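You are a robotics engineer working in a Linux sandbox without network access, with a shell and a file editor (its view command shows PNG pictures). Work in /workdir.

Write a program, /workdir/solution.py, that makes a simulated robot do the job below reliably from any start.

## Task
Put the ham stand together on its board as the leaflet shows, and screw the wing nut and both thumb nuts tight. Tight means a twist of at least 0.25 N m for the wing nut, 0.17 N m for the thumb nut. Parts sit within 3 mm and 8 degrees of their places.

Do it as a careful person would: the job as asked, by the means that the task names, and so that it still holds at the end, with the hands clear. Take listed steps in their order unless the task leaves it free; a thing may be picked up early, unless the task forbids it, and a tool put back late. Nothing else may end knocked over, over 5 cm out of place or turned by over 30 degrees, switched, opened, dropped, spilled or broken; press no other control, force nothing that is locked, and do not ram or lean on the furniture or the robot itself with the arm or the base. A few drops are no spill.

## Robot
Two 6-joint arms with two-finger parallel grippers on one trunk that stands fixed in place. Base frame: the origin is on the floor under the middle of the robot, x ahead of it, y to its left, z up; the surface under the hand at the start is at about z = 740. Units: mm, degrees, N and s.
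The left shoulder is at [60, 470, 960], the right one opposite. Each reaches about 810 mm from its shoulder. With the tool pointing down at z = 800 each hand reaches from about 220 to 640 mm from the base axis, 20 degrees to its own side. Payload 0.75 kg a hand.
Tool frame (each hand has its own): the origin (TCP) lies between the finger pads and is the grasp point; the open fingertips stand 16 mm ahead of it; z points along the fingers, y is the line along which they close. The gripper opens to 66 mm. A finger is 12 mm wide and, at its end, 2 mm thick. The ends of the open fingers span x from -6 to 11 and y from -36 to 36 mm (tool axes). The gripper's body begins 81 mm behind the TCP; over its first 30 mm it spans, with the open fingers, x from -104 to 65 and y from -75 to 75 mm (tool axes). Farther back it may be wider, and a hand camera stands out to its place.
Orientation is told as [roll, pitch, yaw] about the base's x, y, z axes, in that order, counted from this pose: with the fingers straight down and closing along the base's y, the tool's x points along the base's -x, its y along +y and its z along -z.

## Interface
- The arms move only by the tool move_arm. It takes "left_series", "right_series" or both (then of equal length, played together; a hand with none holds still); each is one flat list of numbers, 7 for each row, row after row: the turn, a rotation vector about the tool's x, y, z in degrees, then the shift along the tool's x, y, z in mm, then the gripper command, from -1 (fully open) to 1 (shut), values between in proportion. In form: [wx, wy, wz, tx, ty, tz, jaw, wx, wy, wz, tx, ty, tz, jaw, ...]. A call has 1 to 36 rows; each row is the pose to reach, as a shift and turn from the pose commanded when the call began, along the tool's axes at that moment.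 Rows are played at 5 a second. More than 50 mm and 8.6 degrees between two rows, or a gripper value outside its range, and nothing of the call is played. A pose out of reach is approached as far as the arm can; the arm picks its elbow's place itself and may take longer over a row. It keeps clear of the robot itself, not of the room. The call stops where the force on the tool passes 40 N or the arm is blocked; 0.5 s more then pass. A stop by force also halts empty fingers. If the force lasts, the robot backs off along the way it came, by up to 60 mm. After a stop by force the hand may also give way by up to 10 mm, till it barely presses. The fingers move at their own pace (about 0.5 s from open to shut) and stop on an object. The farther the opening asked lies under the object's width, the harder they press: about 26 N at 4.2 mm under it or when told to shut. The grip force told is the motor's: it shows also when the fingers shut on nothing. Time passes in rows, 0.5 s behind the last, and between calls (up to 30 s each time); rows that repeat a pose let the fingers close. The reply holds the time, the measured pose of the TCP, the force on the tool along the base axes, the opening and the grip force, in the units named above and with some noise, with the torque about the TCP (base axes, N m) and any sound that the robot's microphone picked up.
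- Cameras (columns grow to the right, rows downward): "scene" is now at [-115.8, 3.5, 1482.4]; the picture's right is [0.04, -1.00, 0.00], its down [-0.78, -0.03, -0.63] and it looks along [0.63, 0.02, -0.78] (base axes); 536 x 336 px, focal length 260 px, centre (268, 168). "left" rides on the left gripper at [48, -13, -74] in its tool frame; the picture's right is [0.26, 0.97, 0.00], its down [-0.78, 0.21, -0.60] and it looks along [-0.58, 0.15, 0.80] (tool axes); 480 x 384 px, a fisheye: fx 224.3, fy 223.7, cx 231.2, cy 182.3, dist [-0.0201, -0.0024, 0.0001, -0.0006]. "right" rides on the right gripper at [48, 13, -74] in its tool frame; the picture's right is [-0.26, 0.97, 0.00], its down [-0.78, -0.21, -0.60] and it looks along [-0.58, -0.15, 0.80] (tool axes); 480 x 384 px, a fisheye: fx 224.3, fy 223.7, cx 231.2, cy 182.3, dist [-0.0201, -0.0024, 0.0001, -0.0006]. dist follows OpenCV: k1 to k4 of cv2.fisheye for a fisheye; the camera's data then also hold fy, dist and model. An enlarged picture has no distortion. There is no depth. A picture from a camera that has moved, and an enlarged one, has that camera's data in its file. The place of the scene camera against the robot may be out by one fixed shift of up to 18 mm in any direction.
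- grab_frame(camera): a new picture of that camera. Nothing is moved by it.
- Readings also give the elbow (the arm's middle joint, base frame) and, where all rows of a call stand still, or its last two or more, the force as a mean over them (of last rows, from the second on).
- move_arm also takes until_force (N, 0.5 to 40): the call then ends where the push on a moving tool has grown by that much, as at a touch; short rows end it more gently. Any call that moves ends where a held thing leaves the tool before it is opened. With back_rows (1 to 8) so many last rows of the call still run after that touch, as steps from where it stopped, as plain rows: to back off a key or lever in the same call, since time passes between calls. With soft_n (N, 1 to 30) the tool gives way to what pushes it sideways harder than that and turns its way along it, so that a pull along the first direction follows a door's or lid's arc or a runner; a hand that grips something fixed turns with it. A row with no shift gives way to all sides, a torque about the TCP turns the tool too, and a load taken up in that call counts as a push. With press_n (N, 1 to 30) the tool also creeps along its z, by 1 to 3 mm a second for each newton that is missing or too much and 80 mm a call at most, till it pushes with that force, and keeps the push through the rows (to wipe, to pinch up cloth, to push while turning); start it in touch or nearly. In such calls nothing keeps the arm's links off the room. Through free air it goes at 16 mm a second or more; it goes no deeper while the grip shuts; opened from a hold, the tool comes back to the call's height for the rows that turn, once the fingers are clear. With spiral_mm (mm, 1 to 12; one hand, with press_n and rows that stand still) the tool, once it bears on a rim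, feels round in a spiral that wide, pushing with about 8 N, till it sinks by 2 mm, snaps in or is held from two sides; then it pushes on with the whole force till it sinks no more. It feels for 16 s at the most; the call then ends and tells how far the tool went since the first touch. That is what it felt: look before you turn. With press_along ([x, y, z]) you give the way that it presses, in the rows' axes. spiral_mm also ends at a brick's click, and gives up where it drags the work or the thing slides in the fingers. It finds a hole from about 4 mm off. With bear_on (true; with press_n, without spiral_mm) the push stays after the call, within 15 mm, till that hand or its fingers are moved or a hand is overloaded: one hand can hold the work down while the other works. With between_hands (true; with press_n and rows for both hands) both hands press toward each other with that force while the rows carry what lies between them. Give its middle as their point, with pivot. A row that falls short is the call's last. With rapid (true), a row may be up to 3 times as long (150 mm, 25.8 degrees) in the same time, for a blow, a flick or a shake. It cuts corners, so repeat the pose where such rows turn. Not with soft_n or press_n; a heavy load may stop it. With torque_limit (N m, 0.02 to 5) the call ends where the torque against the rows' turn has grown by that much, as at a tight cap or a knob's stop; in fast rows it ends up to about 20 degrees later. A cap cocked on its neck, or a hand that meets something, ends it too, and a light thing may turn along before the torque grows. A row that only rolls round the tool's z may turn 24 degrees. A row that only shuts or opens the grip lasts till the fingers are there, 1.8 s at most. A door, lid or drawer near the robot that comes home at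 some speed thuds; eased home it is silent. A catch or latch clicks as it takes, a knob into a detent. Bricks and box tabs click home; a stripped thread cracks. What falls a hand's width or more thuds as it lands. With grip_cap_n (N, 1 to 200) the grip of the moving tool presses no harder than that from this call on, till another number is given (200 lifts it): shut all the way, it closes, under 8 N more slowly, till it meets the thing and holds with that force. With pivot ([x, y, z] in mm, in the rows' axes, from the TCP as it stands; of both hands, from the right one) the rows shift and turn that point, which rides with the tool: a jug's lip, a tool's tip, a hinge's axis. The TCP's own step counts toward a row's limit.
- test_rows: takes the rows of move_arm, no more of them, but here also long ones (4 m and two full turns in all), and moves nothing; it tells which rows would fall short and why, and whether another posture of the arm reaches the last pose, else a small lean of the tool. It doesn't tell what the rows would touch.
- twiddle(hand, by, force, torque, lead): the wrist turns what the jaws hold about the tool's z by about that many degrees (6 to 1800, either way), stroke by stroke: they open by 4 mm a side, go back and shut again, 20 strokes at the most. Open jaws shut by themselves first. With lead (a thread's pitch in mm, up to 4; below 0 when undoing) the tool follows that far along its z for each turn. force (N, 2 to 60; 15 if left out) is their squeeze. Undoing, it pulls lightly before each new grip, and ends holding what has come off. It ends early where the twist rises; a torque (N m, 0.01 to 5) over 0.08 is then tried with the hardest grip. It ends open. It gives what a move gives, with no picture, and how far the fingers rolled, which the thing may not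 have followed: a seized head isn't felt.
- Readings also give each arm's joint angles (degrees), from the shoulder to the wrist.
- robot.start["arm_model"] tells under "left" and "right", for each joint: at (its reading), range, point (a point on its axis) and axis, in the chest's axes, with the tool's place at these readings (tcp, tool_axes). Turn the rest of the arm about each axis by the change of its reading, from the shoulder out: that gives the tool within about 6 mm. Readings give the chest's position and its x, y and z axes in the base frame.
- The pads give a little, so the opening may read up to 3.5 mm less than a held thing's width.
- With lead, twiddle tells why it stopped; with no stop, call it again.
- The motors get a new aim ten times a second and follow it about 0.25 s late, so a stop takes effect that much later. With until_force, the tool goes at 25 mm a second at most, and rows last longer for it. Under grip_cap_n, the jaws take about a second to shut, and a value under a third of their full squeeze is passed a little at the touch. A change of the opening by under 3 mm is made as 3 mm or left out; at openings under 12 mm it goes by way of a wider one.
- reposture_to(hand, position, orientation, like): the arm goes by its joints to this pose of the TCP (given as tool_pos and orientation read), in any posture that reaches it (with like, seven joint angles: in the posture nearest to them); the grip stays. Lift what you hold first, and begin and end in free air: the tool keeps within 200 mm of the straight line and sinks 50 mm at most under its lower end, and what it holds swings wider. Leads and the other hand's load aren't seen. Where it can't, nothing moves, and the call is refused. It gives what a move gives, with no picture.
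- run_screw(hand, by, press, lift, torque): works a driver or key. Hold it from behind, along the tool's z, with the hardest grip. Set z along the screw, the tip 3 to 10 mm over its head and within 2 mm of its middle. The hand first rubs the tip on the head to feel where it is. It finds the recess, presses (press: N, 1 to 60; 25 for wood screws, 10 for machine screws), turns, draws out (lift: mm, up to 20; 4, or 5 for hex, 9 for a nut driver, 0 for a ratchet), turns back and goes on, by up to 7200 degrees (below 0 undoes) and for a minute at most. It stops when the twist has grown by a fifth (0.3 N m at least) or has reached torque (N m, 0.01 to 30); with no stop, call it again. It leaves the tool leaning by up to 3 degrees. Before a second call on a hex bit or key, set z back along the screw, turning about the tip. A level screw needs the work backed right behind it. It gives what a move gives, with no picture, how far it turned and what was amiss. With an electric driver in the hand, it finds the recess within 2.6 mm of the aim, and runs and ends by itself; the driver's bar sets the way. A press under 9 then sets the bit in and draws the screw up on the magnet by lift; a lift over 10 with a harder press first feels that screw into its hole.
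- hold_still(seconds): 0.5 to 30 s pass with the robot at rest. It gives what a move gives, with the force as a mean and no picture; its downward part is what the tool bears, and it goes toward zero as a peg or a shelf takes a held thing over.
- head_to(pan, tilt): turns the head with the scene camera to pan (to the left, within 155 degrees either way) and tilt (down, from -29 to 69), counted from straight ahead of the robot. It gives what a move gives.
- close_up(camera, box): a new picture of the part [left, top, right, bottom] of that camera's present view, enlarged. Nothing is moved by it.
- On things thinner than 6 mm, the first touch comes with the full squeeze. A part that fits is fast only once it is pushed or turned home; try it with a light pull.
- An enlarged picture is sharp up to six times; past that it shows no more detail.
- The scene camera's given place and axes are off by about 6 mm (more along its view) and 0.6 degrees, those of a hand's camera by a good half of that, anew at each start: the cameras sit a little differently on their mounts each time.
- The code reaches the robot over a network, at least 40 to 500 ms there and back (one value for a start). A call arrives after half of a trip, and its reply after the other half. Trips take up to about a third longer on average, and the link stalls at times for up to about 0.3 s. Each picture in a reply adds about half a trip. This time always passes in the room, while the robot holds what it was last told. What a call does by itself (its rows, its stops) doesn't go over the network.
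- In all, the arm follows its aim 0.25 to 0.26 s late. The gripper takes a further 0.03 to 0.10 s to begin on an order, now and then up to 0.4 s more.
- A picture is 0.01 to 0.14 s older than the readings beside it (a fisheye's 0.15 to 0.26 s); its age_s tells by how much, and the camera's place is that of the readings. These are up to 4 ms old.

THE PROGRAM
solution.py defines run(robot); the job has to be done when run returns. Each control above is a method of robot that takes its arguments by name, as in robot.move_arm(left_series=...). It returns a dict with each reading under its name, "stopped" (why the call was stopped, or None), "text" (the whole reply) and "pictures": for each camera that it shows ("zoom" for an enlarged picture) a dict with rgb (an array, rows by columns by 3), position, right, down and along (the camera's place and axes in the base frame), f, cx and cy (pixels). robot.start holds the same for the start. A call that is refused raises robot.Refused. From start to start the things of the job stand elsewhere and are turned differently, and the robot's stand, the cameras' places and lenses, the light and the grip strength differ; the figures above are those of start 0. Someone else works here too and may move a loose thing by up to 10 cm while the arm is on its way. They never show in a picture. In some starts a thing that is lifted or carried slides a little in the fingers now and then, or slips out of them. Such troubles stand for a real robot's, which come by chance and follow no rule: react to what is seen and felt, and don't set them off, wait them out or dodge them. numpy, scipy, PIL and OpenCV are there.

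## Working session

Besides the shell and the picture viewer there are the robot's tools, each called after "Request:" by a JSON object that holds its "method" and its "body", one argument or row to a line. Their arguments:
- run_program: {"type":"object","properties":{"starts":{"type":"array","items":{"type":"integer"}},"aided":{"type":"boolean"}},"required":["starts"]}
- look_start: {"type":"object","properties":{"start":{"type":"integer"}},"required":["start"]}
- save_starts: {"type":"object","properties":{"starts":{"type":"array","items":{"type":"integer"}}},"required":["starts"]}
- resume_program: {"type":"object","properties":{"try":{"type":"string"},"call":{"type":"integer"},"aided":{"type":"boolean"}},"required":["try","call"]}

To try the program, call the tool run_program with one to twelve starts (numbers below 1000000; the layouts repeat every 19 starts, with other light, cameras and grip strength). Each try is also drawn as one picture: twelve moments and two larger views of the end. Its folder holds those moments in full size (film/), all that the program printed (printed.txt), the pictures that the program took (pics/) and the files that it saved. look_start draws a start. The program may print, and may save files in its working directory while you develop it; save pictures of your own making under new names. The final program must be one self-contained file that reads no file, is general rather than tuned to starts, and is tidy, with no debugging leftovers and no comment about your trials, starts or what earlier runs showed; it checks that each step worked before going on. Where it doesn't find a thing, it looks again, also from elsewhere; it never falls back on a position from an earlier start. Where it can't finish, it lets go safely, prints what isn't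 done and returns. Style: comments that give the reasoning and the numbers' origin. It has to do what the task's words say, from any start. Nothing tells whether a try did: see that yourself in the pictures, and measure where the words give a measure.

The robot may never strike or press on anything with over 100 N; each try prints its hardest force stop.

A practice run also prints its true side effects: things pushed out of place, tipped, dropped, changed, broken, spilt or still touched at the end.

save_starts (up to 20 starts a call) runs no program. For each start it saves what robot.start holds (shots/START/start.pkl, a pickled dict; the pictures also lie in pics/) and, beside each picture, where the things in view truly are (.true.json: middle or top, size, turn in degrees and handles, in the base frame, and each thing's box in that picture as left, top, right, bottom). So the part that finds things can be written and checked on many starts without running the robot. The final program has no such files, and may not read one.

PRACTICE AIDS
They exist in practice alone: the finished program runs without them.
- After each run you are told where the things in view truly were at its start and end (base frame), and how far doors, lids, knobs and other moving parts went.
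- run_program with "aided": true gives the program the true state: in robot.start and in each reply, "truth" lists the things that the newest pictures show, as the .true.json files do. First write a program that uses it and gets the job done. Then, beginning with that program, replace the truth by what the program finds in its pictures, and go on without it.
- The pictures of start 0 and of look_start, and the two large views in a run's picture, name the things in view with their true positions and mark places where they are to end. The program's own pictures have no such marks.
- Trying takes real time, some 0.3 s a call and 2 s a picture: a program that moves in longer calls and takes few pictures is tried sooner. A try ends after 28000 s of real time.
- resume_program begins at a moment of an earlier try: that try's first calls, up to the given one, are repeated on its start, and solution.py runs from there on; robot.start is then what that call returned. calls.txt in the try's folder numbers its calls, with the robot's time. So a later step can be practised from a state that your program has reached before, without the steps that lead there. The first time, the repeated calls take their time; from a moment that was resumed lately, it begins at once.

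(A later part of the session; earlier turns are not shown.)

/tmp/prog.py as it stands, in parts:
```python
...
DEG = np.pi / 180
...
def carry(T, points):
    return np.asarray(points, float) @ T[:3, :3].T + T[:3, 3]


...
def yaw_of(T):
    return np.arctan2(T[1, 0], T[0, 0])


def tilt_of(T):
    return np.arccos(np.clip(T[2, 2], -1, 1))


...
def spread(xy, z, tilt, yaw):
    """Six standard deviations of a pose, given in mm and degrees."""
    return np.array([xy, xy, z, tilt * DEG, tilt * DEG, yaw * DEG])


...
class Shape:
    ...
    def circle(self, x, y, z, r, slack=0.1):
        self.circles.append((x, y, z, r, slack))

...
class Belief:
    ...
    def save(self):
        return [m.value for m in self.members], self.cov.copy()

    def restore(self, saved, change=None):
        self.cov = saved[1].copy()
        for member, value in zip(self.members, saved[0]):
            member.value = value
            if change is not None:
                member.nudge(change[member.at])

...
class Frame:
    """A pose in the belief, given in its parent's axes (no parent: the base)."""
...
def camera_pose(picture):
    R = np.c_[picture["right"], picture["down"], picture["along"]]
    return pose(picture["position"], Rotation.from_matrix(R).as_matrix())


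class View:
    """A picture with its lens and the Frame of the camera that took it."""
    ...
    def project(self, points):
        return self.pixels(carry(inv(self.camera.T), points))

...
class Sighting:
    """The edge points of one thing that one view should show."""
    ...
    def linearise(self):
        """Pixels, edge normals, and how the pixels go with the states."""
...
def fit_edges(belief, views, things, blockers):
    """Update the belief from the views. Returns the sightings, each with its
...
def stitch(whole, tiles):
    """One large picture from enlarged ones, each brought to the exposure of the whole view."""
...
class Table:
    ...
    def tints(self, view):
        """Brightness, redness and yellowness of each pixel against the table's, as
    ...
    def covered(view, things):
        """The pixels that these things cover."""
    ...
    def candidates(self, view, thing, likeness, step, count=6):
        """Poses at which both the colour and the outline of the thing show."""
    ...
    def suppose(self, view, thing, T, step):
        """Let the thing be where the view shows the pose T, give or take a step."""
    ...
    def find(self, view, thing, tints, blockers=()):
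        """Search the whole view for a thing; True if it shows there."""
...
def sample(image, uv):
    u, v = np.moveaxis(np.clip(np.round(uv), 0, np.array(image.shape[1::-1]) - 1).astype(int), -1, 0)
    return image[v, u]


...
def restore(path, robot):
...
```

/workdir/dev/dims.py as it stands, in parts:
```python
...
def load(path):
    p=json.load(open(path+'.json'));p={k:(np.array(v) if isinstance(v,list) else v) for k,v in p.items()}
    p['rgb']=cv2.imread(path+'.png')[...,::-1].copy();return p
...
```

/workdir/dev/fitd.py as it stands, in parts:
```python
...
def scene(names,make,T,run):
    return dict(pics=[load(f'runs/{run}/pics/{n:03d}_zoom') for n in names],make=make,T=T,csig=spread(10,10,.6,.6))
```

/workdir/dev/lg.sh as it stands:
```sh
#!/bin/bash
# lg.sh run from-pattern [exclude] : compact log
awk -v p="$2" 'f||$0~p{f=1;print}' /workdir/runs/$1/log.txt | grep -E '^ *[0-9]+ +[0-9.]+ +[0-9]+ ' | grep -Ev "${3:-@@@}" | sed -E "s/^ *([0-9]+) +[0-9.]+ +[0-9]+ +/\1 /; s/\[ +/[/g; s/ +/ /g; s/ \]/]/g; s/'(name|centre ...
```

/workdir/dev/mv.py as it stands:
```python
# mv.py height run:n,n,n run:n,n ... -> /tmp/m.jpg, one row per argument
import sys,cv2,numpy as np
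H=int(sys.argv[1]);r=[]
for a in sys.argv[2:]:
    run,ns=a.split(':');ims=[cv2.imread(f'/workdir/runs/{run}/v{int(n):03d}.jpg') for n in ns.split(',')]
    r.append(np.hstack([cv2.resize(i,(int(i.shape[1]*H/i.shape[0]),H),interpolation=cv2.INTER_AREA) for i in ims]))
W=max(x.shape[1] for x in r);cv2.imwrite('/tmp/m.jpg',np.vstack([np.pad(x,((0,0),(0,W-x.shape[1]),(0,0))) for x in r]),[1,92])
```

View /tmp/m.jpg

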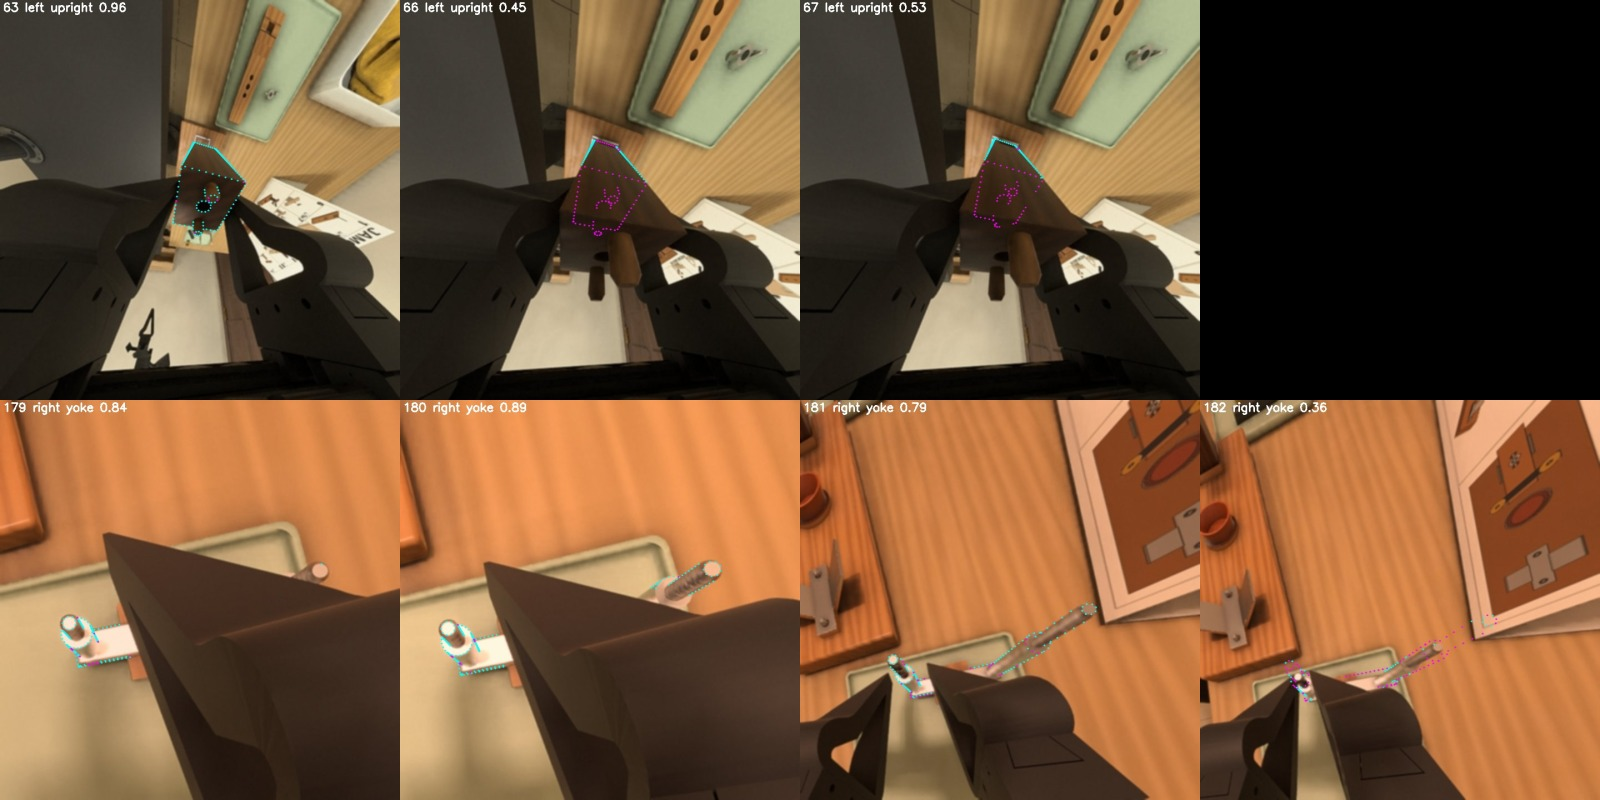

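```bash
cd /workdir; cat > solution.py <<'EOF'
import numpy as np, cv2
def run(robot):
    s = robot.start
    print("start", s["left_tool_pos"], s["left_orientation"], s["left_ft_force"])
    ims = []
    def pic():
        ims.append(robot.grab_frame(camera="left")["pictures"]["left"]["rgb"][..., ::-1])
    pic()
    for k in range(3):
        rows = []
        for i in range(7):
            rows += [0, 0, 0, 0, 0, 7.2 * (i + 1), 1]
        r = robot.move_arm(left_series=rows)
        print(r["left_tool_pos"], r["left_ft_force"], r["left_wrist_torque"], r["left_grip_width"], r["left_finger_force"], r["stopped"], [ (t["name"], t["centre"]) for t in r.get("truth", []) if "upright" in t["name"]])
        pic()
    print(r["text"][-600:])
    cv2.imwrite("m.jpg", np.hstack(ims))
EOF
```

```text
(no output)
```

Request:
{"method": "resume_program", "body": {
  "try": "023_start51",
  "call": 166,
  "aided": true
}}

```text
start 51: the program ran to its end; ended at 321 s after 7 calls; force stops 0; side effects: ham upright is still touched; picture: runs/025_start51/film.png
truly, at the start (base frame, mm): ham stand board middle [463.0, -48.0, 844.0], turned -90.0 degrees; hip cradle middle [466.0, -448.0, 765.0], turned 13.0 degrees; drip dish middle [463.0, 235.0, 756.0], turned -90.0 degrees; dark upright middle [468.0, 380.0, 822.0], turned -90.0 degrees; stand arm middle [375.0, 300.0, 756.0], turned 89.0 degrees; hoof yoke middle [449.0, -357.0, 800.0], turned -91.0 degrees; clamp bar middle [364.0, -427.0, 752.0], turned -63.0 degrees; wing nut middle [446.0, 291.0, 756.0], turned -165.0 degrees; thumb nut middle [275.0, -298.0, 746.0], turned 142.0 degrees; thumb nut middle [359.0, -520.0, 752.0], turned -91.0 degrees; yoke tray middle [423.0, -431.0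, 753.0], turned -91.0 degrees; upright tray middle [418.0, 310.0, 746.0], turned -90.0 degrees; ham stand leaflet middle [738.0, -121.0, 873.0], turned -86.0 degrees
truly, at the end (base frame, mm): ham stand board middle [289.0, -46.0, 844.0], turned -90.0 degrees; hip cradle middle [290.0, -195.0, 789.0], turned 90.0 degrees; drip dish middle [290.0, -37.0, 780.0], turned 120.0 degrees; dark upright middle [291.0, 120.0, 875.0], turned 91.0 degrees; stand arm middle [375.0, 300.0, 756.0], turned 89.0 degrees; hoof yoke middle [449.0, -357.0, 800.0], turned -91.0 degrees; clamp bar middle [364.0, -427.0, 752.0], turned -63.0 degrees; wing nut middle [446.0, 291.0, 756.0], turned -165.0 degrees; thumb nut middle [363.0, -585.0, 746.0], turned -7.0 degrees; thumb nut middle [359.0, -520.0, 752.0], turned -91.0 degrees; upright tray middle [418.0, 310.0, 746.0], turned -90.0 degrees; yoke tray middle [423.0, -431.0, 753.0], turned -91.0 degrees
truly, parts that move: right hall console drawer slides from 0 (shut) to 125 (open) mm: 0 at the start, 0 to 0 on the way, 0 at the end
start [298.9, 121.1, 1061.8] [1.7, 3.9, -94.5] [5.0, -9.2, 1.7]
[298.6, 123.5, 1012.9] [3.1, -7.9, -0.1] [0.04, 0.02, -0.07] 39.5 28.1 None [('dark upright', [291.0, 121.0, 965.0]), ('upright tray', [418.0, 310.0, 746.0])]
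[297.8, 124.3, 973.6] [-0.5, -2.3, 2.7] [0.1, 0.19, -0.06] 39.5 28.2 None [('dark upright', [291.0, 120.0, 926.0]), ('upright tray', [418.0, 310.0, 746.0])]
[297.5, 123.3, 922.7] [-0.6, -3.2, 2.5] [0.18, 0.26, -0.02] 39.5 27.6 None [('dark upright', [291.0, 120.0, 875.0]), ('upright tray', [418.0, 310.0, 746.0])]
7.6
left_joint angles: [57.0, 16.3, 0.0, 95.0, -3.2, 69.0, -37.1]
left_elbow: [136.9, 350.9, 1231.1]
right_tool_pos: [234.7, -556.3, 1108.0]
right_orientation: [0.5, 2.6, 0.5]
right_ft_force: [-0.4, -0.3, -0.3]
right_wrist_torque: [0.02, -0.01, -0.06]
right_grip_width: 58.5
right_finger_force: 0.0
right_joint angles: [-25.6, -28.6, 0.0, 107.9, -0.7, 103.3, -26.3]
right_elbow: [-22.1, -431.0, 1252.1]
left joints allow a turn about the tool's z of: [130.0, -210.0]
chest position: [0.1, -0.2, 960.1]
chest axes: [[1.0, 0.0, 0.0], [0.0, 1.0, 0.0001], [0.0, -0.0001, 1.0]]
head pan, tilt: [0.0, 52.0]
```

```bash
cd /workdir; cat > solution.py <<'EOF'
import numpy as np, cv2
def run(robot):
    s = robot.start
    rows = []
    for i in range(21):
        rows += [0, 0, 0, 0, 0, 7.2 * (i + 1), 1]
    print(robot.test_rows(left_series=rows)["text"][:500])
    r = robot.move_arm(left_series=rows)
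    print(r["left_tool_pos"], r["left_ft_force"], r["left_wrist_torque"], r["left_grip_width"], r["left_finger_force"], r["stopped"], [ (t["name"], t["centre"]) for t in r.get("truth", []) if "upright" in t["name"]])
    print(r["text"][:400])
    r = robot.grab_frame(camera="left")
    print([ (t["name"], t["centre"]) for t in r.get("truth", []) if "upright" in t["name"]])
EOF
```

```text
(no output)
```

Request:
{"method": "resume_program", "body": {
  "try": "023_start51",
  "call": 166,
  "aided": true
}}

```text
start 51: the program ran to its end; ended at 320 s after 3 calls; force stops 0; side effects: ham upright is still touched; picture: runs/026_start51/film.png
truly, at the start (base frame, mm): ham stand board middle [463.0, -48.0, 844.0], turned -90.0 degrees; hip cradle middle [466.0, -448.0, 765.0], turned 13.0 degrees; drip dish middle [463.0, 235.0, 756.0], turned -90.0 degrees; dark upright middle [468.0, 380.0, 822.0], turned -90.0 degrees; stand arm middle [375.0, 300.0, 756.0], turned 89.0 degrees; hoof yoke middle [449.0, -357.0, 800.0], turned -91.0 degrees; clamp bar middle [364.0, -427.0, 752.0], turned -63.0 degrees; wing nut middle [446.0, 291.0, 756.0], turned -165.0 degrees; thumb nut middle [275.0, -298.0, 746.0], turned 142.0 degrees; thumb nut middle [359.0, -520.0, 752.0], turned -91.0 degrees; yoke tray middle [423.0, -431.0, 753.0], turned -91.0 degrees; upright tray middle [418.0, 310.0, 746.0], turned -90.0 degrees; ham stand leaflet middle [738.0, -121.0, 873.0], turned -86.0 degrees
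truly, at the end (base frame, mm): ham stand board middle [289.0, -46.0, 844.0], turned -90.0 degrees; hip cradle middle [290.0, -195.0, 789.0], turned 90.0 degrees; drip dish middle [290.0, -37.0, 780.0], turned 120.0 degrees; dark upright middle [291.0, 120.0, 875.0], turned 91.0 degrees; stand arm middle [375.0, 300.0, 756.0], turned 89.0 degrees; hoof yoke middle [449.0, -357.0, 800.0], turned -91.0 degrees; clamp bar middle [364.0, -427.0, 752.0], turned -63.0 degrees; wing nut middle [446.0, 291.0, 756.0], turned -165.0 degrees; thumb nut middle [363.0, -585.0, 746.0], turned -7.0 degrees; thumb nut middle [359.0, -520.0, 752.0], turned -91.0 degrees; upright tray middle [418.0, 310.0, 746.0], turned -90.0 degrees; yoke tray middle [423.0, -431.0, 753.0], turned -91.0 degrees
every row is in reach
[297.4, 123.3, 922.4] [-2.1, -3.2, 2.8] [0.15, 0.33, -0.06] 39.5 27.2 None [('dark upright', [291.0, 120.0, 875.0]), ('upright tray', [418.0, 310.0, 746.0])]
time: 319.6
left_tool_pos: [297.4, 123.3, 922.4]
left_orientation: [2.2, 2.1, -95.2]
left_ft_force: [-2.1, -3.2, 2.8]
left_wrist_torque: [0.15, 0.33, -0.06]
left_grip_width: 39.5
left_finger_force: 27.2
left_joint angles: [57.0, 16.4, 0.0, 94.9, -3.3, 69.1, -37.0]
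left_elbow: [137.0, 350.9, 1230.9]
right_tool_pos: [234.7, -556.3, 1108.0]
right_orientation: [0.5, 2.6, 0.5]
right_ft_force: [0.1, -0.
[('dark upright', [291.0, 120.0, 875.0]), ('upright tray', [418.0, 310.0, 746.0])]
```

```bash
cd /workdir; cat > solution.py <<'EOF'
import numpy as np, cv2
def run(robot):
    r = robot.start
    print(r["left_tool_pos"], r["left_orientation"], r["left_ft_force"], r["left_wrist_torque"], r["left_grip_width"], r["left_finger_force"], r["stopped"])
    print(r["text"][-300:])
    r = robot.grab_frame(camera="scene")
    print([t for t in r.get("truth", []) if "dark upright" in t["name"] or "board" in t["name"]])
    p = robot.close_up(camera="scene", box=[150, 170, 310, 270])["pictures"]["zoom"]["rgb"]
    cv2.imwrite("m.jpg", p[..., ::-1])
EOF
```

```text
(no output)
```

Request:
{"method": "resume_program", "body": {
  "try": "023_start51",
  "call": 167,
  "aided": true
}}

```text
start 51: the program ran to its end; ended at 320 s after 2 calls; force stops 0; side effects: ham upright is still touched; picture: runs/027_start51/film.png
truly, at the start (base frame, mm): ham stand board middle [463.0, -48.0, 844.0], turned -90.0 degrees; hip cradle middle [466.0, -448.0, 765.0], turned 13.0 degrees; drip dish middle [463.0, 235.0, 756.0], turned -90.0 degrees; dark upright middle [468.0, 380.0, 822.0], turned -90.0 degrees; stand arm middle [375.0, 300.0, 756.0], turned 89.0 degrees; hoof yoke middle [449.0, -357.0, 800.0], turned -91.0 degrees; clamp bar middle [364.0, -427.0, 752.0], turned -63.0 degrees; wing nut middle [446.0, 291.0, 756.0], turned -165.0 degrees; thumb nut middle [275.0, -298.0, 746.0], turned 142.0 degrees; thumb nut middle [359.0, -520.0, 752.0], turned -91.0 degrees; yoke tray middle [423.0, -431.0,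 753.0], turned -91.0 degrees; upright tray middle [418.0, 310.0, 746.0], turned -90.0 degrees; ham stand leaflet middle [738.0, -121.0, 873.0], turned -86.0 degrees
truly, at the end (base frame, mm): ham stand board middle [289.0, -46.0, 844.0], turned -90.0 degrees; hip cradle middle [290.0, -195.0, 789.0], turned 90.0 degrees; drip dish middle [290.0, -37.0, 780.0], turned 120.0 degrees; dark upright middle [289.0, 120.0, 898.0], turned 90.0 degrees; stand arm middle [375.0, 300.0, 756.0], turned 89.0 degrees; hoof yoke middle [449.0, -357.0, 800.0], turned -91.0 degrees; clamp bar middle [364.0, -427.0, 752.0], turned -63.0 degrees; wing nut middle [446.0, 291.0, 756.0], turned -165.0 degrees; thumb nut middle [363.0, -585.0, 746.0], turned -7.0 degrees; thumb nut middle [359.0, -520.0, 752.0], turned -91.0 degrees; upright tray middle [418.0, 310.0, 746.0], turned -90.0 degrees; yoke tray middle [423.0, -431.0, 753.0], turned -91.0 degrees
[296.4, 121.4, 910.4] [1.6, 3.2, -95.7] [-0.5, -1.4, 1.2] [0.08, 0.04, 0.04] 39.9 27.4 None
: 0.0
right_joint angles: [-25.6, -28.5, 0.0, 107.9, -0.7, 103.3, -26.3]
right_elbow: [-22.1, -431.0, 1252.1]
left joints allow a turn about the tool's z of: [130.0, -210.0]
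chest position: [0.1, -0.1, 960.1]
chest axes: [[1.0, 0.0, 0.0], [0.0, 1.0, 0.0], [0.0, 0.0, 1.0]]
head pan, tilt: [0.0, 52.0]
[{'name': 'ham stand board', 'centre': [289.0, -46.0, 844.0], 'size': [440.0, 150.0, 208.0], 'yaw': -90.0, 'tilt': 0, 'foot_top_z': [740.0, 948.0]}, {'name': 'dark upright', 'centre': [289.0, 120.0, 898.0], 'size': [50.0, 40.0, 152.0], 'yaw': 90.0, 'tilt': 0, 'foot_top_z': [822.0, 975.0]}]
```

```bash
cd /workdir; cat > solution.py <<'EOF'
import numpy as np, cv2
def run(robot):
    def tr():
        r = robot.grab_frame(camera="scene")
        return [t["centre"] for t in r.get("truth", []) if "dark upright" in t["name"] or "board" in t["name"]]
    def mv(to, n, **kw):
        rows = []
        for i in range(n):
            rows += [0, 0, 0] + [float(x) * (i + 1) / n for x in to] + [1]
        r = robot.move_arm(left_series=rows, **kw)
        print(to, r["left_tool_pos"], r["left_ft_force"], r["stopped"], tr())
        return r
    z0 = robot.start["left_tool_pos"][2]
    for dx, dy in ((0, -4), (-4, 0), (0, 4), (4, 0)):
        r = mv((dx, dy, 20), 3)
        r = mv((0, 0, 135), 19, until_force=10)
        r = mv((-dx, -dy, -(z0 - 15 - r["left_tool_pos"][2])), 15)
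        r = mv((0, 0, -(z0 - 5 - r["left_tool_pos"][2])), 2)
EOF
```

```text
(no output)
```

Request:
{"method": "resume_program", "body": {
  "try": "023_start51",
  "call": 166,
  "aided": true
}}

```text
start 51: the program ran to its end; ended at 358 s after 32 calls; force stops 0; side effects: ham upright is still touched; picture: runs/028_start51/film.png
truly, at the start (base frame, mm): ham stand board middle [463.0, -48.0, 844.0], turned -90.0 degrees; hip cradle middle [466.0, -448.0, 765.0], turned 13.0 degrees; drip dish middle [463.0, 235.0, 756.0], turned -90.0 degrees; dark upright middle [468.0, 380.0, 822.0], turned -90.0 degrees; stand arm middle [375.0, 300.0, 756.0], turned 89.0 degrees; hoof yoke middle [449.0, -357.0, 800.0], turned -91.0 degrees; clamp bar middle [364.0, -427.0, 752.0], turned -63.0 degrees; wing nut middle [446.0, 291.0, 756.0], turned -165.0 degrees; thumb nut middle [275.0, -298.0, 746.0], turned 142.0 degrees; thumb nut middle [359.0, -520.0, 752.0], turned -91.0 degrees; yoke tray middle [423.0, -431.0, 753.0], turned -91.0 degrees; upright tray middle [418.0, 310.0, 746.0], turned -90.0 degrees; ham stand leaflet middle [738.0, -121.0, 873.0], turned -86.0 degrees
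truly, at the end (base frame, mm): ham stand board middle [291.0, -44.0, 844.0], turned -91.0 degrees; hip cradle middle [290.0, -193.0, 789.0], turned 90.0 degrees; drip dish middle [292.0, -35.0, 780.0], turned 120.0 degrees; dark upright middle [291.0, 123.0, 1011.0], turned 90.0 degrees; stand arm middle [375.0, 300.0, 756.0], turned 89.0 degrees; hoof yoke middle [449.0, -357.0, 800.0], turned -91.0 degrees; clamp bar middle [364.0, -427.0, 752.0], turned -63.0 degrees; wing nut middle [446.0, 291.0, 756.0], turned -165.0 degrees; thumb nut middle [363.0, -585.0, 746.0], turned -7.0 degrees; thumb nut middle [359.0, -520.0, 752.0], turned -91.0 degrees; upright tray middle [418.0, 310.0, 746.0], turned -90.0 degrees; yoke tray middle [423.0, -431.0, 753.0], turned -91.0 degrees
(0, -4, 20) [296.9, 123.3, 1042.3] [5.7, -9.2, 1.1] None [[289.0, -46.0, 844.0], [289.0, 121.0, 995.0]]
(0, 0, 135) [296.1, 123.6, 918.7] [-0.9, -5.1, 3.8] None [[289.0, -46.0, 844.0], [290.0, 120.0, 871.0]]
(0, 4, -128.0999999999999) [296.7, 124.0, 1030.6] [-0.7, -0.4, -4.9] None [[289.0, -45.0, 844.0], [289.0, 122.0, 983.0]]
(0, 0, -26.200000000000045) [296.6, 124.2, 1057.4] [-1.0, 0.9, -6.1] None [[289.0, -45.0, 844.0], [289.0, 122.0, 1010.0]]
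(-4, 0, 20) [297.8, 121.3, 1053.6] [1.8, -3.5, 10.5] None [[289.0, -45.0, 844.0], [291.0, 119.0, 1006.0]]
(0, 0, 135) [296.8, 122.6, 1052.7] [-3.8, 5.8, -5.8] stopped in row 3 (left hand): the force on the tool changed by as much as was asked; the commanded pose now lies on the row's line, as far along as the tool got [[289.0, -45.0, 844.0], [289.0, 121.0, 1006.0]]
(4, 0, 5.900000000000091) [297.1, 122.6, 1047.0] [2.0, -5.7, 1.5] None [[289.0, -45.0, 844.0], [290.0, 121.0, 1000.0]]
(0, 0, -9.799999999999955) [296.2, 124.5, 1050.2] [-2.4, 2.0, -6.5] None [[289.0, -45.0, 844.0], [289.0, 122.0, 1003.0]]
(0, 4, 20) [298.1, 123.0, 1040.3] [-0.5, -0.8, 2.5] None [[289.0, -45.0, 844.0], [291.0, 120.0, 993.0]]
(0, 0, 135) [300.0, 122.7, 907.8] [-6.1, 1.1, 6.3] None [[291.0, -44.0, 844.0], [293.0, 120.0, 861.0]]
(0, -4, -139.0) [299.5, 125.1, 1030.7] [1.1, -0.1, -5.6] None [[291.0, -44.0, 844.0], [292.0, 122.0, 984.0]]
(0, 0, -26.09999999999991) [299.8, 125.3, 1057.1] [1.0, -0.7, -6.1] None [[291.0, -44.0, 844.0], [292.0, 123.0, 1011.0]]
(4, 0, 20) [298.8, 126.4, 1042.8] [5.1, -8.4, 1.1] None [[291.0, -44.0, 844.0], [292.0, 123.0, 996.0]]
(0, 0, 135) [298.7, 125.2, 917.3] [-3.7, -2.6, 3.9] None [[291.0, -44.0, 844.0], [293.0, 121.0, 870.0]]
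(-4, 0, -129.5) [298.8, 125.4, 1029.1] [0.8, -2.2, -6.2] None [[291.0, -44.0, 844.0], [291.0, 122.0, 982.0]]
(0, 0, -27.700000000000045) [298.2, 126.6, 1057.9] [1.9, -2.0, -5.7] None [[291.0, -44.0, 844.0], [291.0, 123.0, 1011.0]]
```

```bash
cd /workdir; for r in runs/012* runs/01[3-8]* runs/023*; do echo "== $r"; grep TROUBLE $r/log.txt | head -3 | sed -E 's/ +/ /g' | cut -c1-170; done; python3 - <<'EOF'
import json,glob
for n in (2,12):
    f=glob.glob(f'shots/{n}/pics/*scene.true.json')[0]
    t=json.load(open(f))
    for x in (t if isinstance(t,list) else t['things']):
        if 'wing' in x['name'] or 'upright tray' in x['name'] or 'arm' in x['name']: print(n,x)
EOF
```

```text
== runs/012_start0
== runs/013_start0
== runs/013_start1
== runs/014_start0
== runs/014_start3
== runs/015_start0
== runs/015_start3
== runs/016_start3
== runs/017_start0
== runs/017_start3
== runs/018_start0
 69 153.5 208 TROUBLE stopped in row 1 (left hand): the force on the tool passed its limit at 40 N (the readings are from after the stop); the commanded pose is now the m
== runs/018_start3
 73 153.0 212 TROUBLE the left hand finds no free way
== runs/018_start5
 53 140.4 182 TROUBLE the clamp bar is out of sight
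 333 758.5 969 TROUBLE the left hand finds no free way
== runs/018_start8
 41 87.7 130 TROUBLE stopped in row 6 (right hand): the held thing left the tool; the commanded pose is now the measured one
== runs/023_start38
 127 296.2 476 TROUBLE the dish is out of sight ['fetch', 'close_in']
 195 429.5 684 TROUBLE something is in the way ['fit', 'slide_on', 'line_up', 'arrive']
 516 1054.3 1609 TROUBLE something is in the way ['fetch', 'close_in', 'arrive']
== runs/023_start39
 826 1476.5 2195 TROUBLE the thumb nut doesn't get tight ['tighten']
1103 1835.2 2666 TROUBLE the thumb nut doesn't get tight ['tighten']
1366 2170.2 3154 TROUBLE stopped in row 2 (left hand): the held thing left the tool; the commanded pose is now the measured one ['tighten', 'stroke', 'grip', 'play']
== runs/023_start40
 228 453.5 712 TROUBLE no hand can take the wing nut to its place []
 247 463.8 733 TROUBLE no hand can take the wing nut to its place []
 264 469.4 749 TROUBLE no hand can take the wing nut to its place []
== runs/023_start42
 493 978.8 1436 TROUBLE the yoke isn't in the hand as it should be ['fetch', 'check_load']
 516 1009.3 1500 TROUBLE something is in the way ['fit', 'slide_on', 'line_up', 'arrive']
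 535 1030.9 1547 TROUBLE the yoke isn't in the hand as it should be ['fit', 'slide_on', 'line_up', 'watch']
== runs/023_start45
 818 1382.5 2120 TROUBLE the thumb nut doesn't get tight ['tighten']
1107 1731.1 2571 TROUBLE the thumb nut doesn't get tight ['tighten']
1396 2084.8 3075 TROUBLE the thumb nut doesn't get tight ['tighten']
== runs/023_start50
 210 378.9 632 TROUBLE no hand can take the wing nut to its place []
 229 389.9 654 TROUBLE no hand can take the wing nut to its place []
 246 398.9 672 TROUBLE no hand can take the wing nut to its place []
== runs/023_start51
 168 319.9 519 TROUBLE the upright isn't in the hand as it should be ['fit', 'slide_on', 'watch', 'check_load']
 216 393.1 715 TROUBLE stopped in row 13 (left hand): the force on the tool passed its limit at 44 N (the readings are from after the stop); the commanded pose is now the
 238 410.3 752 TROUBLE the left hand finds no free way ['set_down', 'travel']
== runs/023_start52
 264 491.2 790 TROUBLE nothing met the hand on its way down ['fit', 'slide_on', 'touch_down']
 268 497.1 802 TROUBLE stopped in row 8 (left hand): the force on the tool passed its limit at 40 N (the readings are from after the stop); the commanded pose is now the 
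 272 506.9 867 TROUBLE stopped in row 26 (left hand): the held thing left the tool; the commanded pose is now the measured one ['take_stock', 'park', 'travel', 'follow']
2 {'name': 'stand arm', 'centre': [418.0, 370.0, 756.0], 'size': [180.0, 40.0, 20.0], 'yaw': -90.0, 'tilt': 0, 'foot_top_z': [746.0, 766.0], 'box': [142, 225, 198, 240]}
2 {'name': 'wing nut', 'centre': [582.0, 337.0, 753.0], 'size': [41.0, 17.0, 20.0], 'yaw': 174.0, 'tilt': 27, 'foot_top_z': [733.0, 772.0]}
2 {'name': 'upright tray', 'centre': [468.0, 360.0, 746.0], 'size': [240.0, 200.0, 12.0], 'yaw': -90.0, 'tilt': 0, 'foot_top_z': [740.0, 752.0], 'box': [135, 201, 216, 249]}
12 {'name': 'stand arm', 'centre': [318.0, 470.0, 756.0], 'size': [180.0, 40.0, 20.0], 'yaw': -90.0, 'tilt': 0, 'foot_top_z': [746.0, 766.0], 'box': [132, 144, 182, 158]}
12 {'name': 'wing nut', 'centre': [482.0, 417.0, 752.0], 'size': [41.0, 17.0, 20.0], 'yaw': -26.0, 'tilt': 24, 'foot_top_z': [734.0, 771.0], 'box': [177, 117, 185, 123]}
12 {'name': 'upright tray', 'centre': [368.0, 460.0, 746.0], 'size': [240.0, 200.0, 12.0], 'yaw': -90.0, 'tilt': 0, 'foot_top_z': [740.0, 752.0], 'box': [127, 122, 198, 165]}
```

```bash
cd /workdir; W=170 dev/lg.sh 023_start40 '^ ' | grep -iE "wing" | head -20; W=170 dev/lg.sh 023_start50 '^ ' | grep -iE "wing" | head; cat dev/off.py dev/dry.sh dev/t13.py
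```

```text
11 find wing nut 0.44
11 found wing nut False [0. 0. 0.]
36 find wing nut 0.40
39 find wing nut 0.31
42 find wing nut 0.34
45 find wing nut 0.49
48 find wing nut 0.35
51 find wing nut 0.38
54 find wing nut 0.30
57 find wing nut 0.46
60 find wing nut 0.35
63 find wing nut 0.60
63 searched wing nut [580. 340. 742.]
228 TROUBLE no hand can take the wing nut to its place []
245 v101 scene 0.61 wing nut:72:0.61 moved [0.93 0.71]
247 TROUBLE no hand can take the wing nut to its place []
262 v109 scene 0.63 wing nut:71:0.63 moved [0.33 0.36]
264 TROUBLE no hand can take the wing nut to its place []
279 v117 scene 0.61 wing nut:71:0.61 moved [0.28 0.24]
281 TROUBLE no hand can take the wing nut to its place []
11 find wing nut 0.73
11 found wing nut True [476. 421. 741.]
210 TROUBLE no hand can take the wing nut to its place []
227 v107 scene 0.66 wing nut:61:0.66 moved [0.44 1.46]
229 TROUBLE no hand can take the wing nut to its place []
244 v115 scene 0.70 wing nut:62:0.70 moved [0.77 0.69]
246 TROUBLE no hand can take the wing nut to its place []
261 v123 scene 0.77 wing nut:63:0.77 moved [0.5 0.42]
263 TROUBLE no hand can take the wing nut to its place []
278 v131 scene 0.79 wing nut:63:0.79 moved [0.27 0.29]
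# offline access to the built program
import os,sys,pickle
os.environ['OMP_NUM_THREADS']=os.environ['OPENBLAS_NUM_THREADS']='1'
import glob
src=''.join(open(f).read() for f in sorted(glob.glob('/workdir/dev/[a-k]_*.py')))+open('/workdir/dev/z_dev.py').read()
open('/tmp/prog.py','w').write(src); sys.path.insert(0,'/tmp')
import prog
prog.note=lambda *a,**k:None
from prog import *
#!/bin/bash
cd /workdir/dev; s=$1; shift; a=(); b=(); for n in "$@"; do if [ ${#a[@]} -le ${#b[@]} ]; then a+=($n); else b+=($n); fi; done
python3 t13.py $s ${a[@]} > /tmp/a.txt 2>&1 & sleep 1; python3 t13.py $s ${b[@]} > /tmp/b.txt 2>&1; wait
cat /tmp/a.txt /tmp/b.txt | sort -n | sed 's/\. / /g; s/\.\]/]/g; s/ 740\]/]/g; s/  */ /g; s/\[ /[/g' | cut -c1-330
# dry run of Job.advance over the layouts
from off import *
import time
np.set_printoptions(precision=0,suppress=True,linewidth=200)
class R: pass
def desc(t): return f"{t.hand.side[0]}{t.grip.lean}w{t.grip.width}{'n' if t.grip.opening==t.grip.width+8 and t.grip.width<58 else ''}c{t.cost:.0f}"
def make(n):
    Ts,C,P=pickle.load(open(f'/tmp/found{n}.pkl','rb'));robot=R();robot.start=pickle.load(open(f'/workdir/shots/{n}/start.pkl','rb'))
    prog.Eyes.__init__=lambda *a:None
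    job=Job(robot);cam=Frame(job.belief,C,spread(1,1,.1,.1));v=View(P,cam);tb=job.table
    for t,T in zip(tb.things,Ts): t.value=T;t.found=True
    tb.board.value[2,3]=TABLE_Z
    tb.map_ground(v,tb.tints(v))
    for h in job.hands: h.take_reading(pose((250,560*h.sign,1100),DOWN))
    return job,v
def dry(n,shake=0):
    job,v=make(n);tb,L=job.table,job.layout;out=[];t0=time.time();rng=np.random.default_rng(shake)
    def follow(h,way): h.take_reading(chain(h.shoulder,way[-1])[-1])
    Hand.follow=follow
    def lift(h,d): h.take_reading(shifted(h.T,UP*d)); out.append('^') if d==45 else 0
    Hand.lift=lift
    def fetch(thing,tr):
        h,g=tr.hand,tr.grip;out.append(f"{thing.name[:3]}:{desc(tr)}"+('' if tr.to_seat else f'{tr.target[:3,3]}'))
        job.park(job.other(h));h.opening=h.width=g.opening;h.transfer=tr
        job.travel(h,shifted(thing.T@g.pose,UP*(g.rise+LOOK_HEIGHT)));h.take_reading(shifted(thing.T@g.pose,UP*35))
        thing.put(inv(g.pose),np.zeros(6),h);h.held=thing;h.width=g.width;h.opening=0;job.ready.discard(thing)
        if tr.to_seat: thing.turn(-yaw_of(inv(L.seat_pose(thing,planned=True))@tr.target))
    def let(h,T,parent=None):
        th=h.held;h.held=None;h.take_reading(shifted(T@inv(th.value),UP*(h.transfer.grip.rise+15)));th.put(inv(parent.T)@T if parent else T,np.zeros(6),parent);h.opening=h.width=h.transfer.grip.opening
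    def set_down(h):
        job.travel(h,shifted(h.transfer.target,UP*35)@inv(h.held.value));let(h,shifted(h.transfer.target,rng.normal(0,2,3)*(1,1,0)*bool(shake)))
    def fit(h):
        th=h.held;job.bring(h);let(h,L.seat_pose(th),L.seats[th].base);job.stand.append(th)
        if th.kind in THREADS:
            T=job.turning_pose(h,th);m=min(joint_margin(joint_angles(h.shoulder,shifted(T,UP*z))) for z in(0,25))/DEG
            if m<8: out.append(f'MARGIN{m:.0f}')
    def drag():
        d=L.plan_drag()
        if not d: raise Trouble('drag NONE')
        g=L.way.pop(0);out.append('drag:'+'+'.join(map(desc,d))+f'{g[:2,3]}{yaw_of(g)/DEG:.0f}')
        for tr in d:
            tr.hand.opening=tr.hand.width=tr.grip.opening;job.travel(tr.hand,shifted(tb.board.T@tr.grip.pose,UP*(tr.grip.rise+LOOK_HEIGHT)))
        tb.board.value=g@(flat(*rng.normal(0,3,2),0,rng.normal(0,.7*DEG)) if shake else np.eye(4))
        for tr in d: tr.hand.take_reading(shifted(tb.board.T@tr.grip.pose,UP*35))
    job.fetch,job.set_down,job.fit,job.drag_board,job.watch=fetch,set_down,fit,drag,lambda h:0
    L.plan_board();job.oriented=True
    try:
        for _ in range(60):
            if len(job.stand)==10: break
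            job.advance()
        else: out.append('LOOP')
    except Trouble as e: out.append(f'TROUBLE {e}')
    print(n,f'{time.time()-t0:.0f}s',*out,flush=True)
    return job,v
if __name__=='__main__':
    for n in sys.argv[2:]: dry(int(n),int(sys.argv[1]))
```

```bash
cd /workdir; python3 dev/mv.py 400 023_start40:101,109 023_start50:107,131; cat dev/t8.py; ls runs/023_start40/pics | head -30
```

```text
import json,pickle,sys,glob,time
for m in 'a_geom b_shapes c_vision d_table'.split(): exec(open(f'dev/{m}.py').read())
np.set_printoptions(precision=2,suppress=True,linewidth=160)
def survey_data(n): return pickle.load(open(glob.glob(f'runs/01[01]_start{n}/log.pkl')[0],'rb'))
truths={}
for n in range(19):
    for f in glob.glob(f'shots/{n}/**/*.true.json',recursive=True):
        for t in json.load(open(f))['things']: truths.setdefault(n,[]).append(t)
for n in map(int,sys.argv[1:]):
    pics,truth,*_=survey_data(n+19);DEBUG=[]
    b=Belief();P=stitch(pics[0],pics[1:]);cam=Frame(b,camera_pose(P),spread(12,12,.6,.6));v=View(P,cam);tb=Table(b);t0=time.time();out=[]
    tints=tb.tints(v)
    for th in tb.things:
        DEBUG.clear();ok=tb.find(v,th,tints)
        c=[t for t in truth+truths[n] if t['name'].endswith(th.name)]
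        t=min(c,key=lambda t:norm(np.array(t['centre'][:2])-th.T[:2,3]))
        e=th.T[:2,3]-t['centre'][:2];off=e if th is tb.things[0] else off;e=e-off;dy=np.degrees(wrap(yaw_of(th.T)-t['yaw']*DEG,th.kind.period)) if th.kind.period else 0
        wrong=[d[1] for d in DEBUG if norm(d[5][:2]-th.T[:2,3])>12]
        out.append(f"{th.name[:5]}:{max([d[1] for d in DEBUG]+[0]):.2f}/{max(wrong+[0]):.2f}"+(f'(t{tilt_of(th.T)/DEG:.0f})' if tilt_of(th.T)>.03 else '')+('' if ok and norm(e)<14 and abs(dy)<5 else f'!!{e}{dy:.0f}'))
    print(n,f'{time.time()-t0:.0f}s',*out,flush=True)
000_left.json
000_left.png
000_right.json
000_right.png
000_scene.json
000_scene.png
002_scene.json
002_scene.png
007_scene.json
007_scene.png
008_zoom.json
008_zoom.png
009_zoom.json
009_zoom.png
010_zoom.json
010_zoom.png
011_zoom.json
011_zoom.png
012_zoom.json
012_zoom.png
013_zoom.json
013_zoom.png
016_zoom.json
016_zoom.png
018_zoom.json
018_zoom.png
020_zoom.json
020_zoom.png
022_zoom.json
022_zoom.png
```

View /tmp/m.jpg

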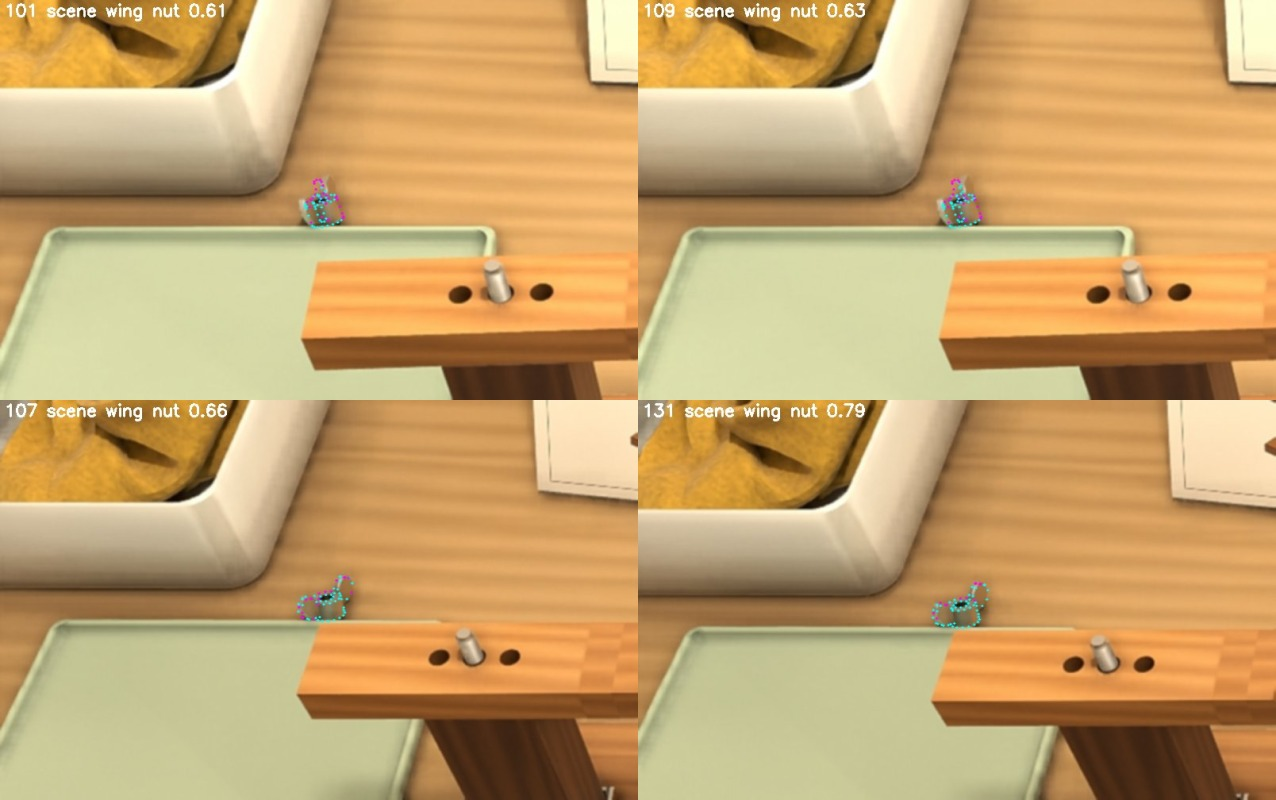

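```bash
cd /workdir; cat runs/023_start40/pics/008_zoom.json | head -c 600; echo; cat > dev/t18.py <<'EOF'
# finder on the survey pictures of a run: t18.py run...
from off import *
import json,time
def load(run,name):
    p=json.load(open(f'/workdir/runs/{run}/pics/{name}.json'));p['rgb']=cv2.imread(f'/workdir/runs/{run}/pics/{name}.png')[...,::-1].copy();return p
def survey(run):
    names=sorted(os.path.basename(f)[:-5] for f in glob.glob(f'/workdir/runs/{run}/pics/*.json') if 'true' not in f)
    k=next(i for i,n in enumerate(names) if 'zoom' in n)
    return stitch(load(run,names[k-1]),[load(run,n) for n in names[k:k+6]])
if __name__=='__main__':
  for run in sys.argv[1:]:
    P=survey(run);b=Belief();cam=Frame(b,camera_pose(P),spread(12,12,.6,.6));v=View(P,cam);tb=Table(b);tints=tb.tints(v);out=[];t0=time.time()
    prog.note=lambda *a,**k:out.append(f'{a[1][:5]}:{a[2]}')
    for th in tb.things: tb.find(v,th,tints)
    w=tb.wing_nut
    print(run,f'{time.time()-t0:.0f}s',*out,carry(w.T,(0,0,10)).round(),round(tilt_of(w.T)/DEG),round(yaw_of(w.T)/DEG))
EOF
cd dev; python3 t18.py 023_start40 023_start50 011_start31 010_start21
```

```text
{"position": [-117.1, -0.1, 1480.9], "right": [-0.0016, -1.0, 0.0], "down": [-0.7867, 0.0012, -0.6173], "along": [0.6173, -0.001, -0.7867], "f": 787.9, "cx": 793.6, "cy": 242.0, "age_s": 0.039}
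023_start40 17s board:0.9 tray:0.93 tray:0.94 uprig:0.89 arm:0.96 dish:0.68 cradl:0.77 yoke:0.77 clamp:0.87 wing :0.44 thumb:0.97 thumb:0.91 [ 0.  0. 10.] 0 0
023_start50 13s board:0.9 tray:0.97 tray:0.92 uprig:0.79 arm:0.96 dish:0.64 cradl:0.81 yoke:0.7 clamp:0.88 wing :0.73 thumb:0.9 thumb:0.9 [480. 421. 751.] 22 -24
011_start31 13s board:0.91 tray:0.99 tray:0.95 uprig:0.85 arm:0.95 dish:0.78 cradl:0.8 yoke:0.73 clamp:0.92 wing :0.74 thumb:0.85 thumb:0.84 [502. 417. 748.] 30 -26
010_start21 14s board:0.93 tray:0.95 tray:0.94 uprig:0.91 arm:0.95 dish:0.67 cradl:0.77 yoke:0.79 clamp:0.91 wing :0.74 thumb:0.96 thumb:0.87 [609. 327. 749.] 30 -2
```

```bash
cd /workdir/dev; cat > /tmp/d.py <<'EOF'
import sys; sys.path.insert(0,'/workdir/dev')
from t18 import *
P=survey('023_start40');b=Belief();cam=Frame(b,camera_pose(P),spread(12,12,.6,.6));v=View(P,cam);tb=Table(b);tints=tb.tints(v)
for th in tb.things[:9]: tb.find(v,th,tints)
th=tb.wing_nut;kind=th.kind
likeness = np.exp(-0.5 * (((tints - kind.tint) / kind.tint_spread) ** 2).sum(2)).astype(np.float32)
likeness[tb.covered(v,tb.things[3:9])]=.25
before=b.save();ims=[]
for T in tb.candidates(v,th,likeness,2.5,8):
    tb.suppose(v,th,T,2.5)
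    for s in fit_edges(b,[v],[th],tb.known+[th]):
        uv=v.project(carry(th.T,kind.probes))
        print(T[:3,3].round(),round(tilt_of(T)/DEG),'->',th.T[:3,3].round(),round(tilt_of(th.T)/DEG),round(yaw_of(th.T)/DEG),round(s.support,2),sample(likeness,uv).mean().round(2),sample(tints,uv).mean(0),len(s.points),len(Sighting(v,th,[th]).points))
        c=v.project(th.middle).astype(int);im=cv2.resize(v.rgb[c[1]-25:c[1]+25,c[0]-25:c[0]+25,::-1].astype(np.uint8),None,fx=5,fy=5,interpolation=cv2.INTER_CUBIC)
        s.linearise()
        for p,k in zip(s.uv,s.matched): cv2.circle(im,tuple(((p-c+25.5)*5).astype(int)),1,(255,255,0) if k>.5 else (255,0,255),-1)
        ims.append(im)
    b.restore(before)
print(tb.trays[0].T[:3,3],tb.trays[1].T[:3,3])
cv2.imwrite('/tmp/m.jpg',np.hstack(ims[:6]))
EOF
python3 /tmp/d.py
```

```text
[685. 202. 740.] 0 -> [685. 201. 740.] 0 164 0.44 0.6 [ 0.04 -0.16 -0.22] 23 32
[305. 602. 740.] 0 -> [303. 601. 740.] 0 48 0.34 0.43 [-0.67 -0.12 -0.19] 39 36
[ 525. -328.  746.] 0 -> [ 524. -324.  746.] 0 153 0.57 0.32 [-0.06 -0.19 -0.2 ] 11 42
[608. 560. 740.] 0 -> [605. 552. 740.] 0 159 0.4 0.7 [-0.32 -0.13 -0.2 ] 25 34
[312. 605. 740.] 0 -> [308. 610. 740.] 0 53 0.36 0.34 [-0.76 -0.08 -0.18] 42 41
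[685. 202. 740.] 0 -> [685. 202. 740.] 0 152 0.42 0.64 [ 0.06 -0.16 -0.23] 25 34
[608. 558. 740.] 0 -> [610. 555. 740.] 0 8 0.3 0.67 [-0.43 -0.09 -0.17] 23 32
[618. 385. 740.] 0 -> [616. 386. 740.] 0 130 0.37 0.9 [-0.09 -0.16 -0.24] 35 35
[464.04 369.46 740.01] [ 471.39 -367.59  740.04]
```

View /tmp/m.jpg

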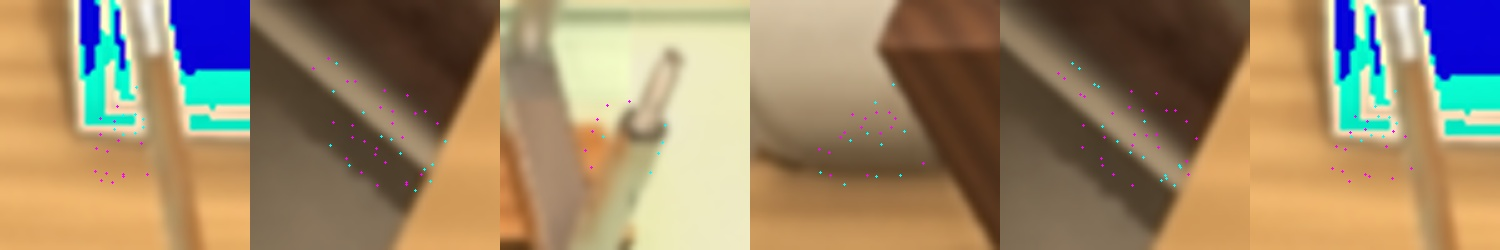

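```bash
cd /workdir/dev; cat > /tmp/d.py <<'EOF'
import sys; sys.path.insert(0,'/workdir/dev')
from t18 import *
ims=[]
for run in ('023_start40','010_start21'):
    P=survey(run);b=Belief();cam=Frame(b,camera_pose(P),spread(12,12,.6,.6));v=View(P,cam)
    c=v.project(np.array([582,337,753.])).astype(int);ims.append(cv2.resize(np.clip(v.rgb[c[1]-70:c[1]+70,c[0]-100:c[0]+100,::-1],0,255).astype(np.uint8),None,fx=3,fy=3,interpolation=cv2.INTER_CUBIC))
cv2.imwrite('/tmp/m.jpg',np.hstack(ims))
EOF
python3 /tmp/d.py
```

```text
(no output)
```

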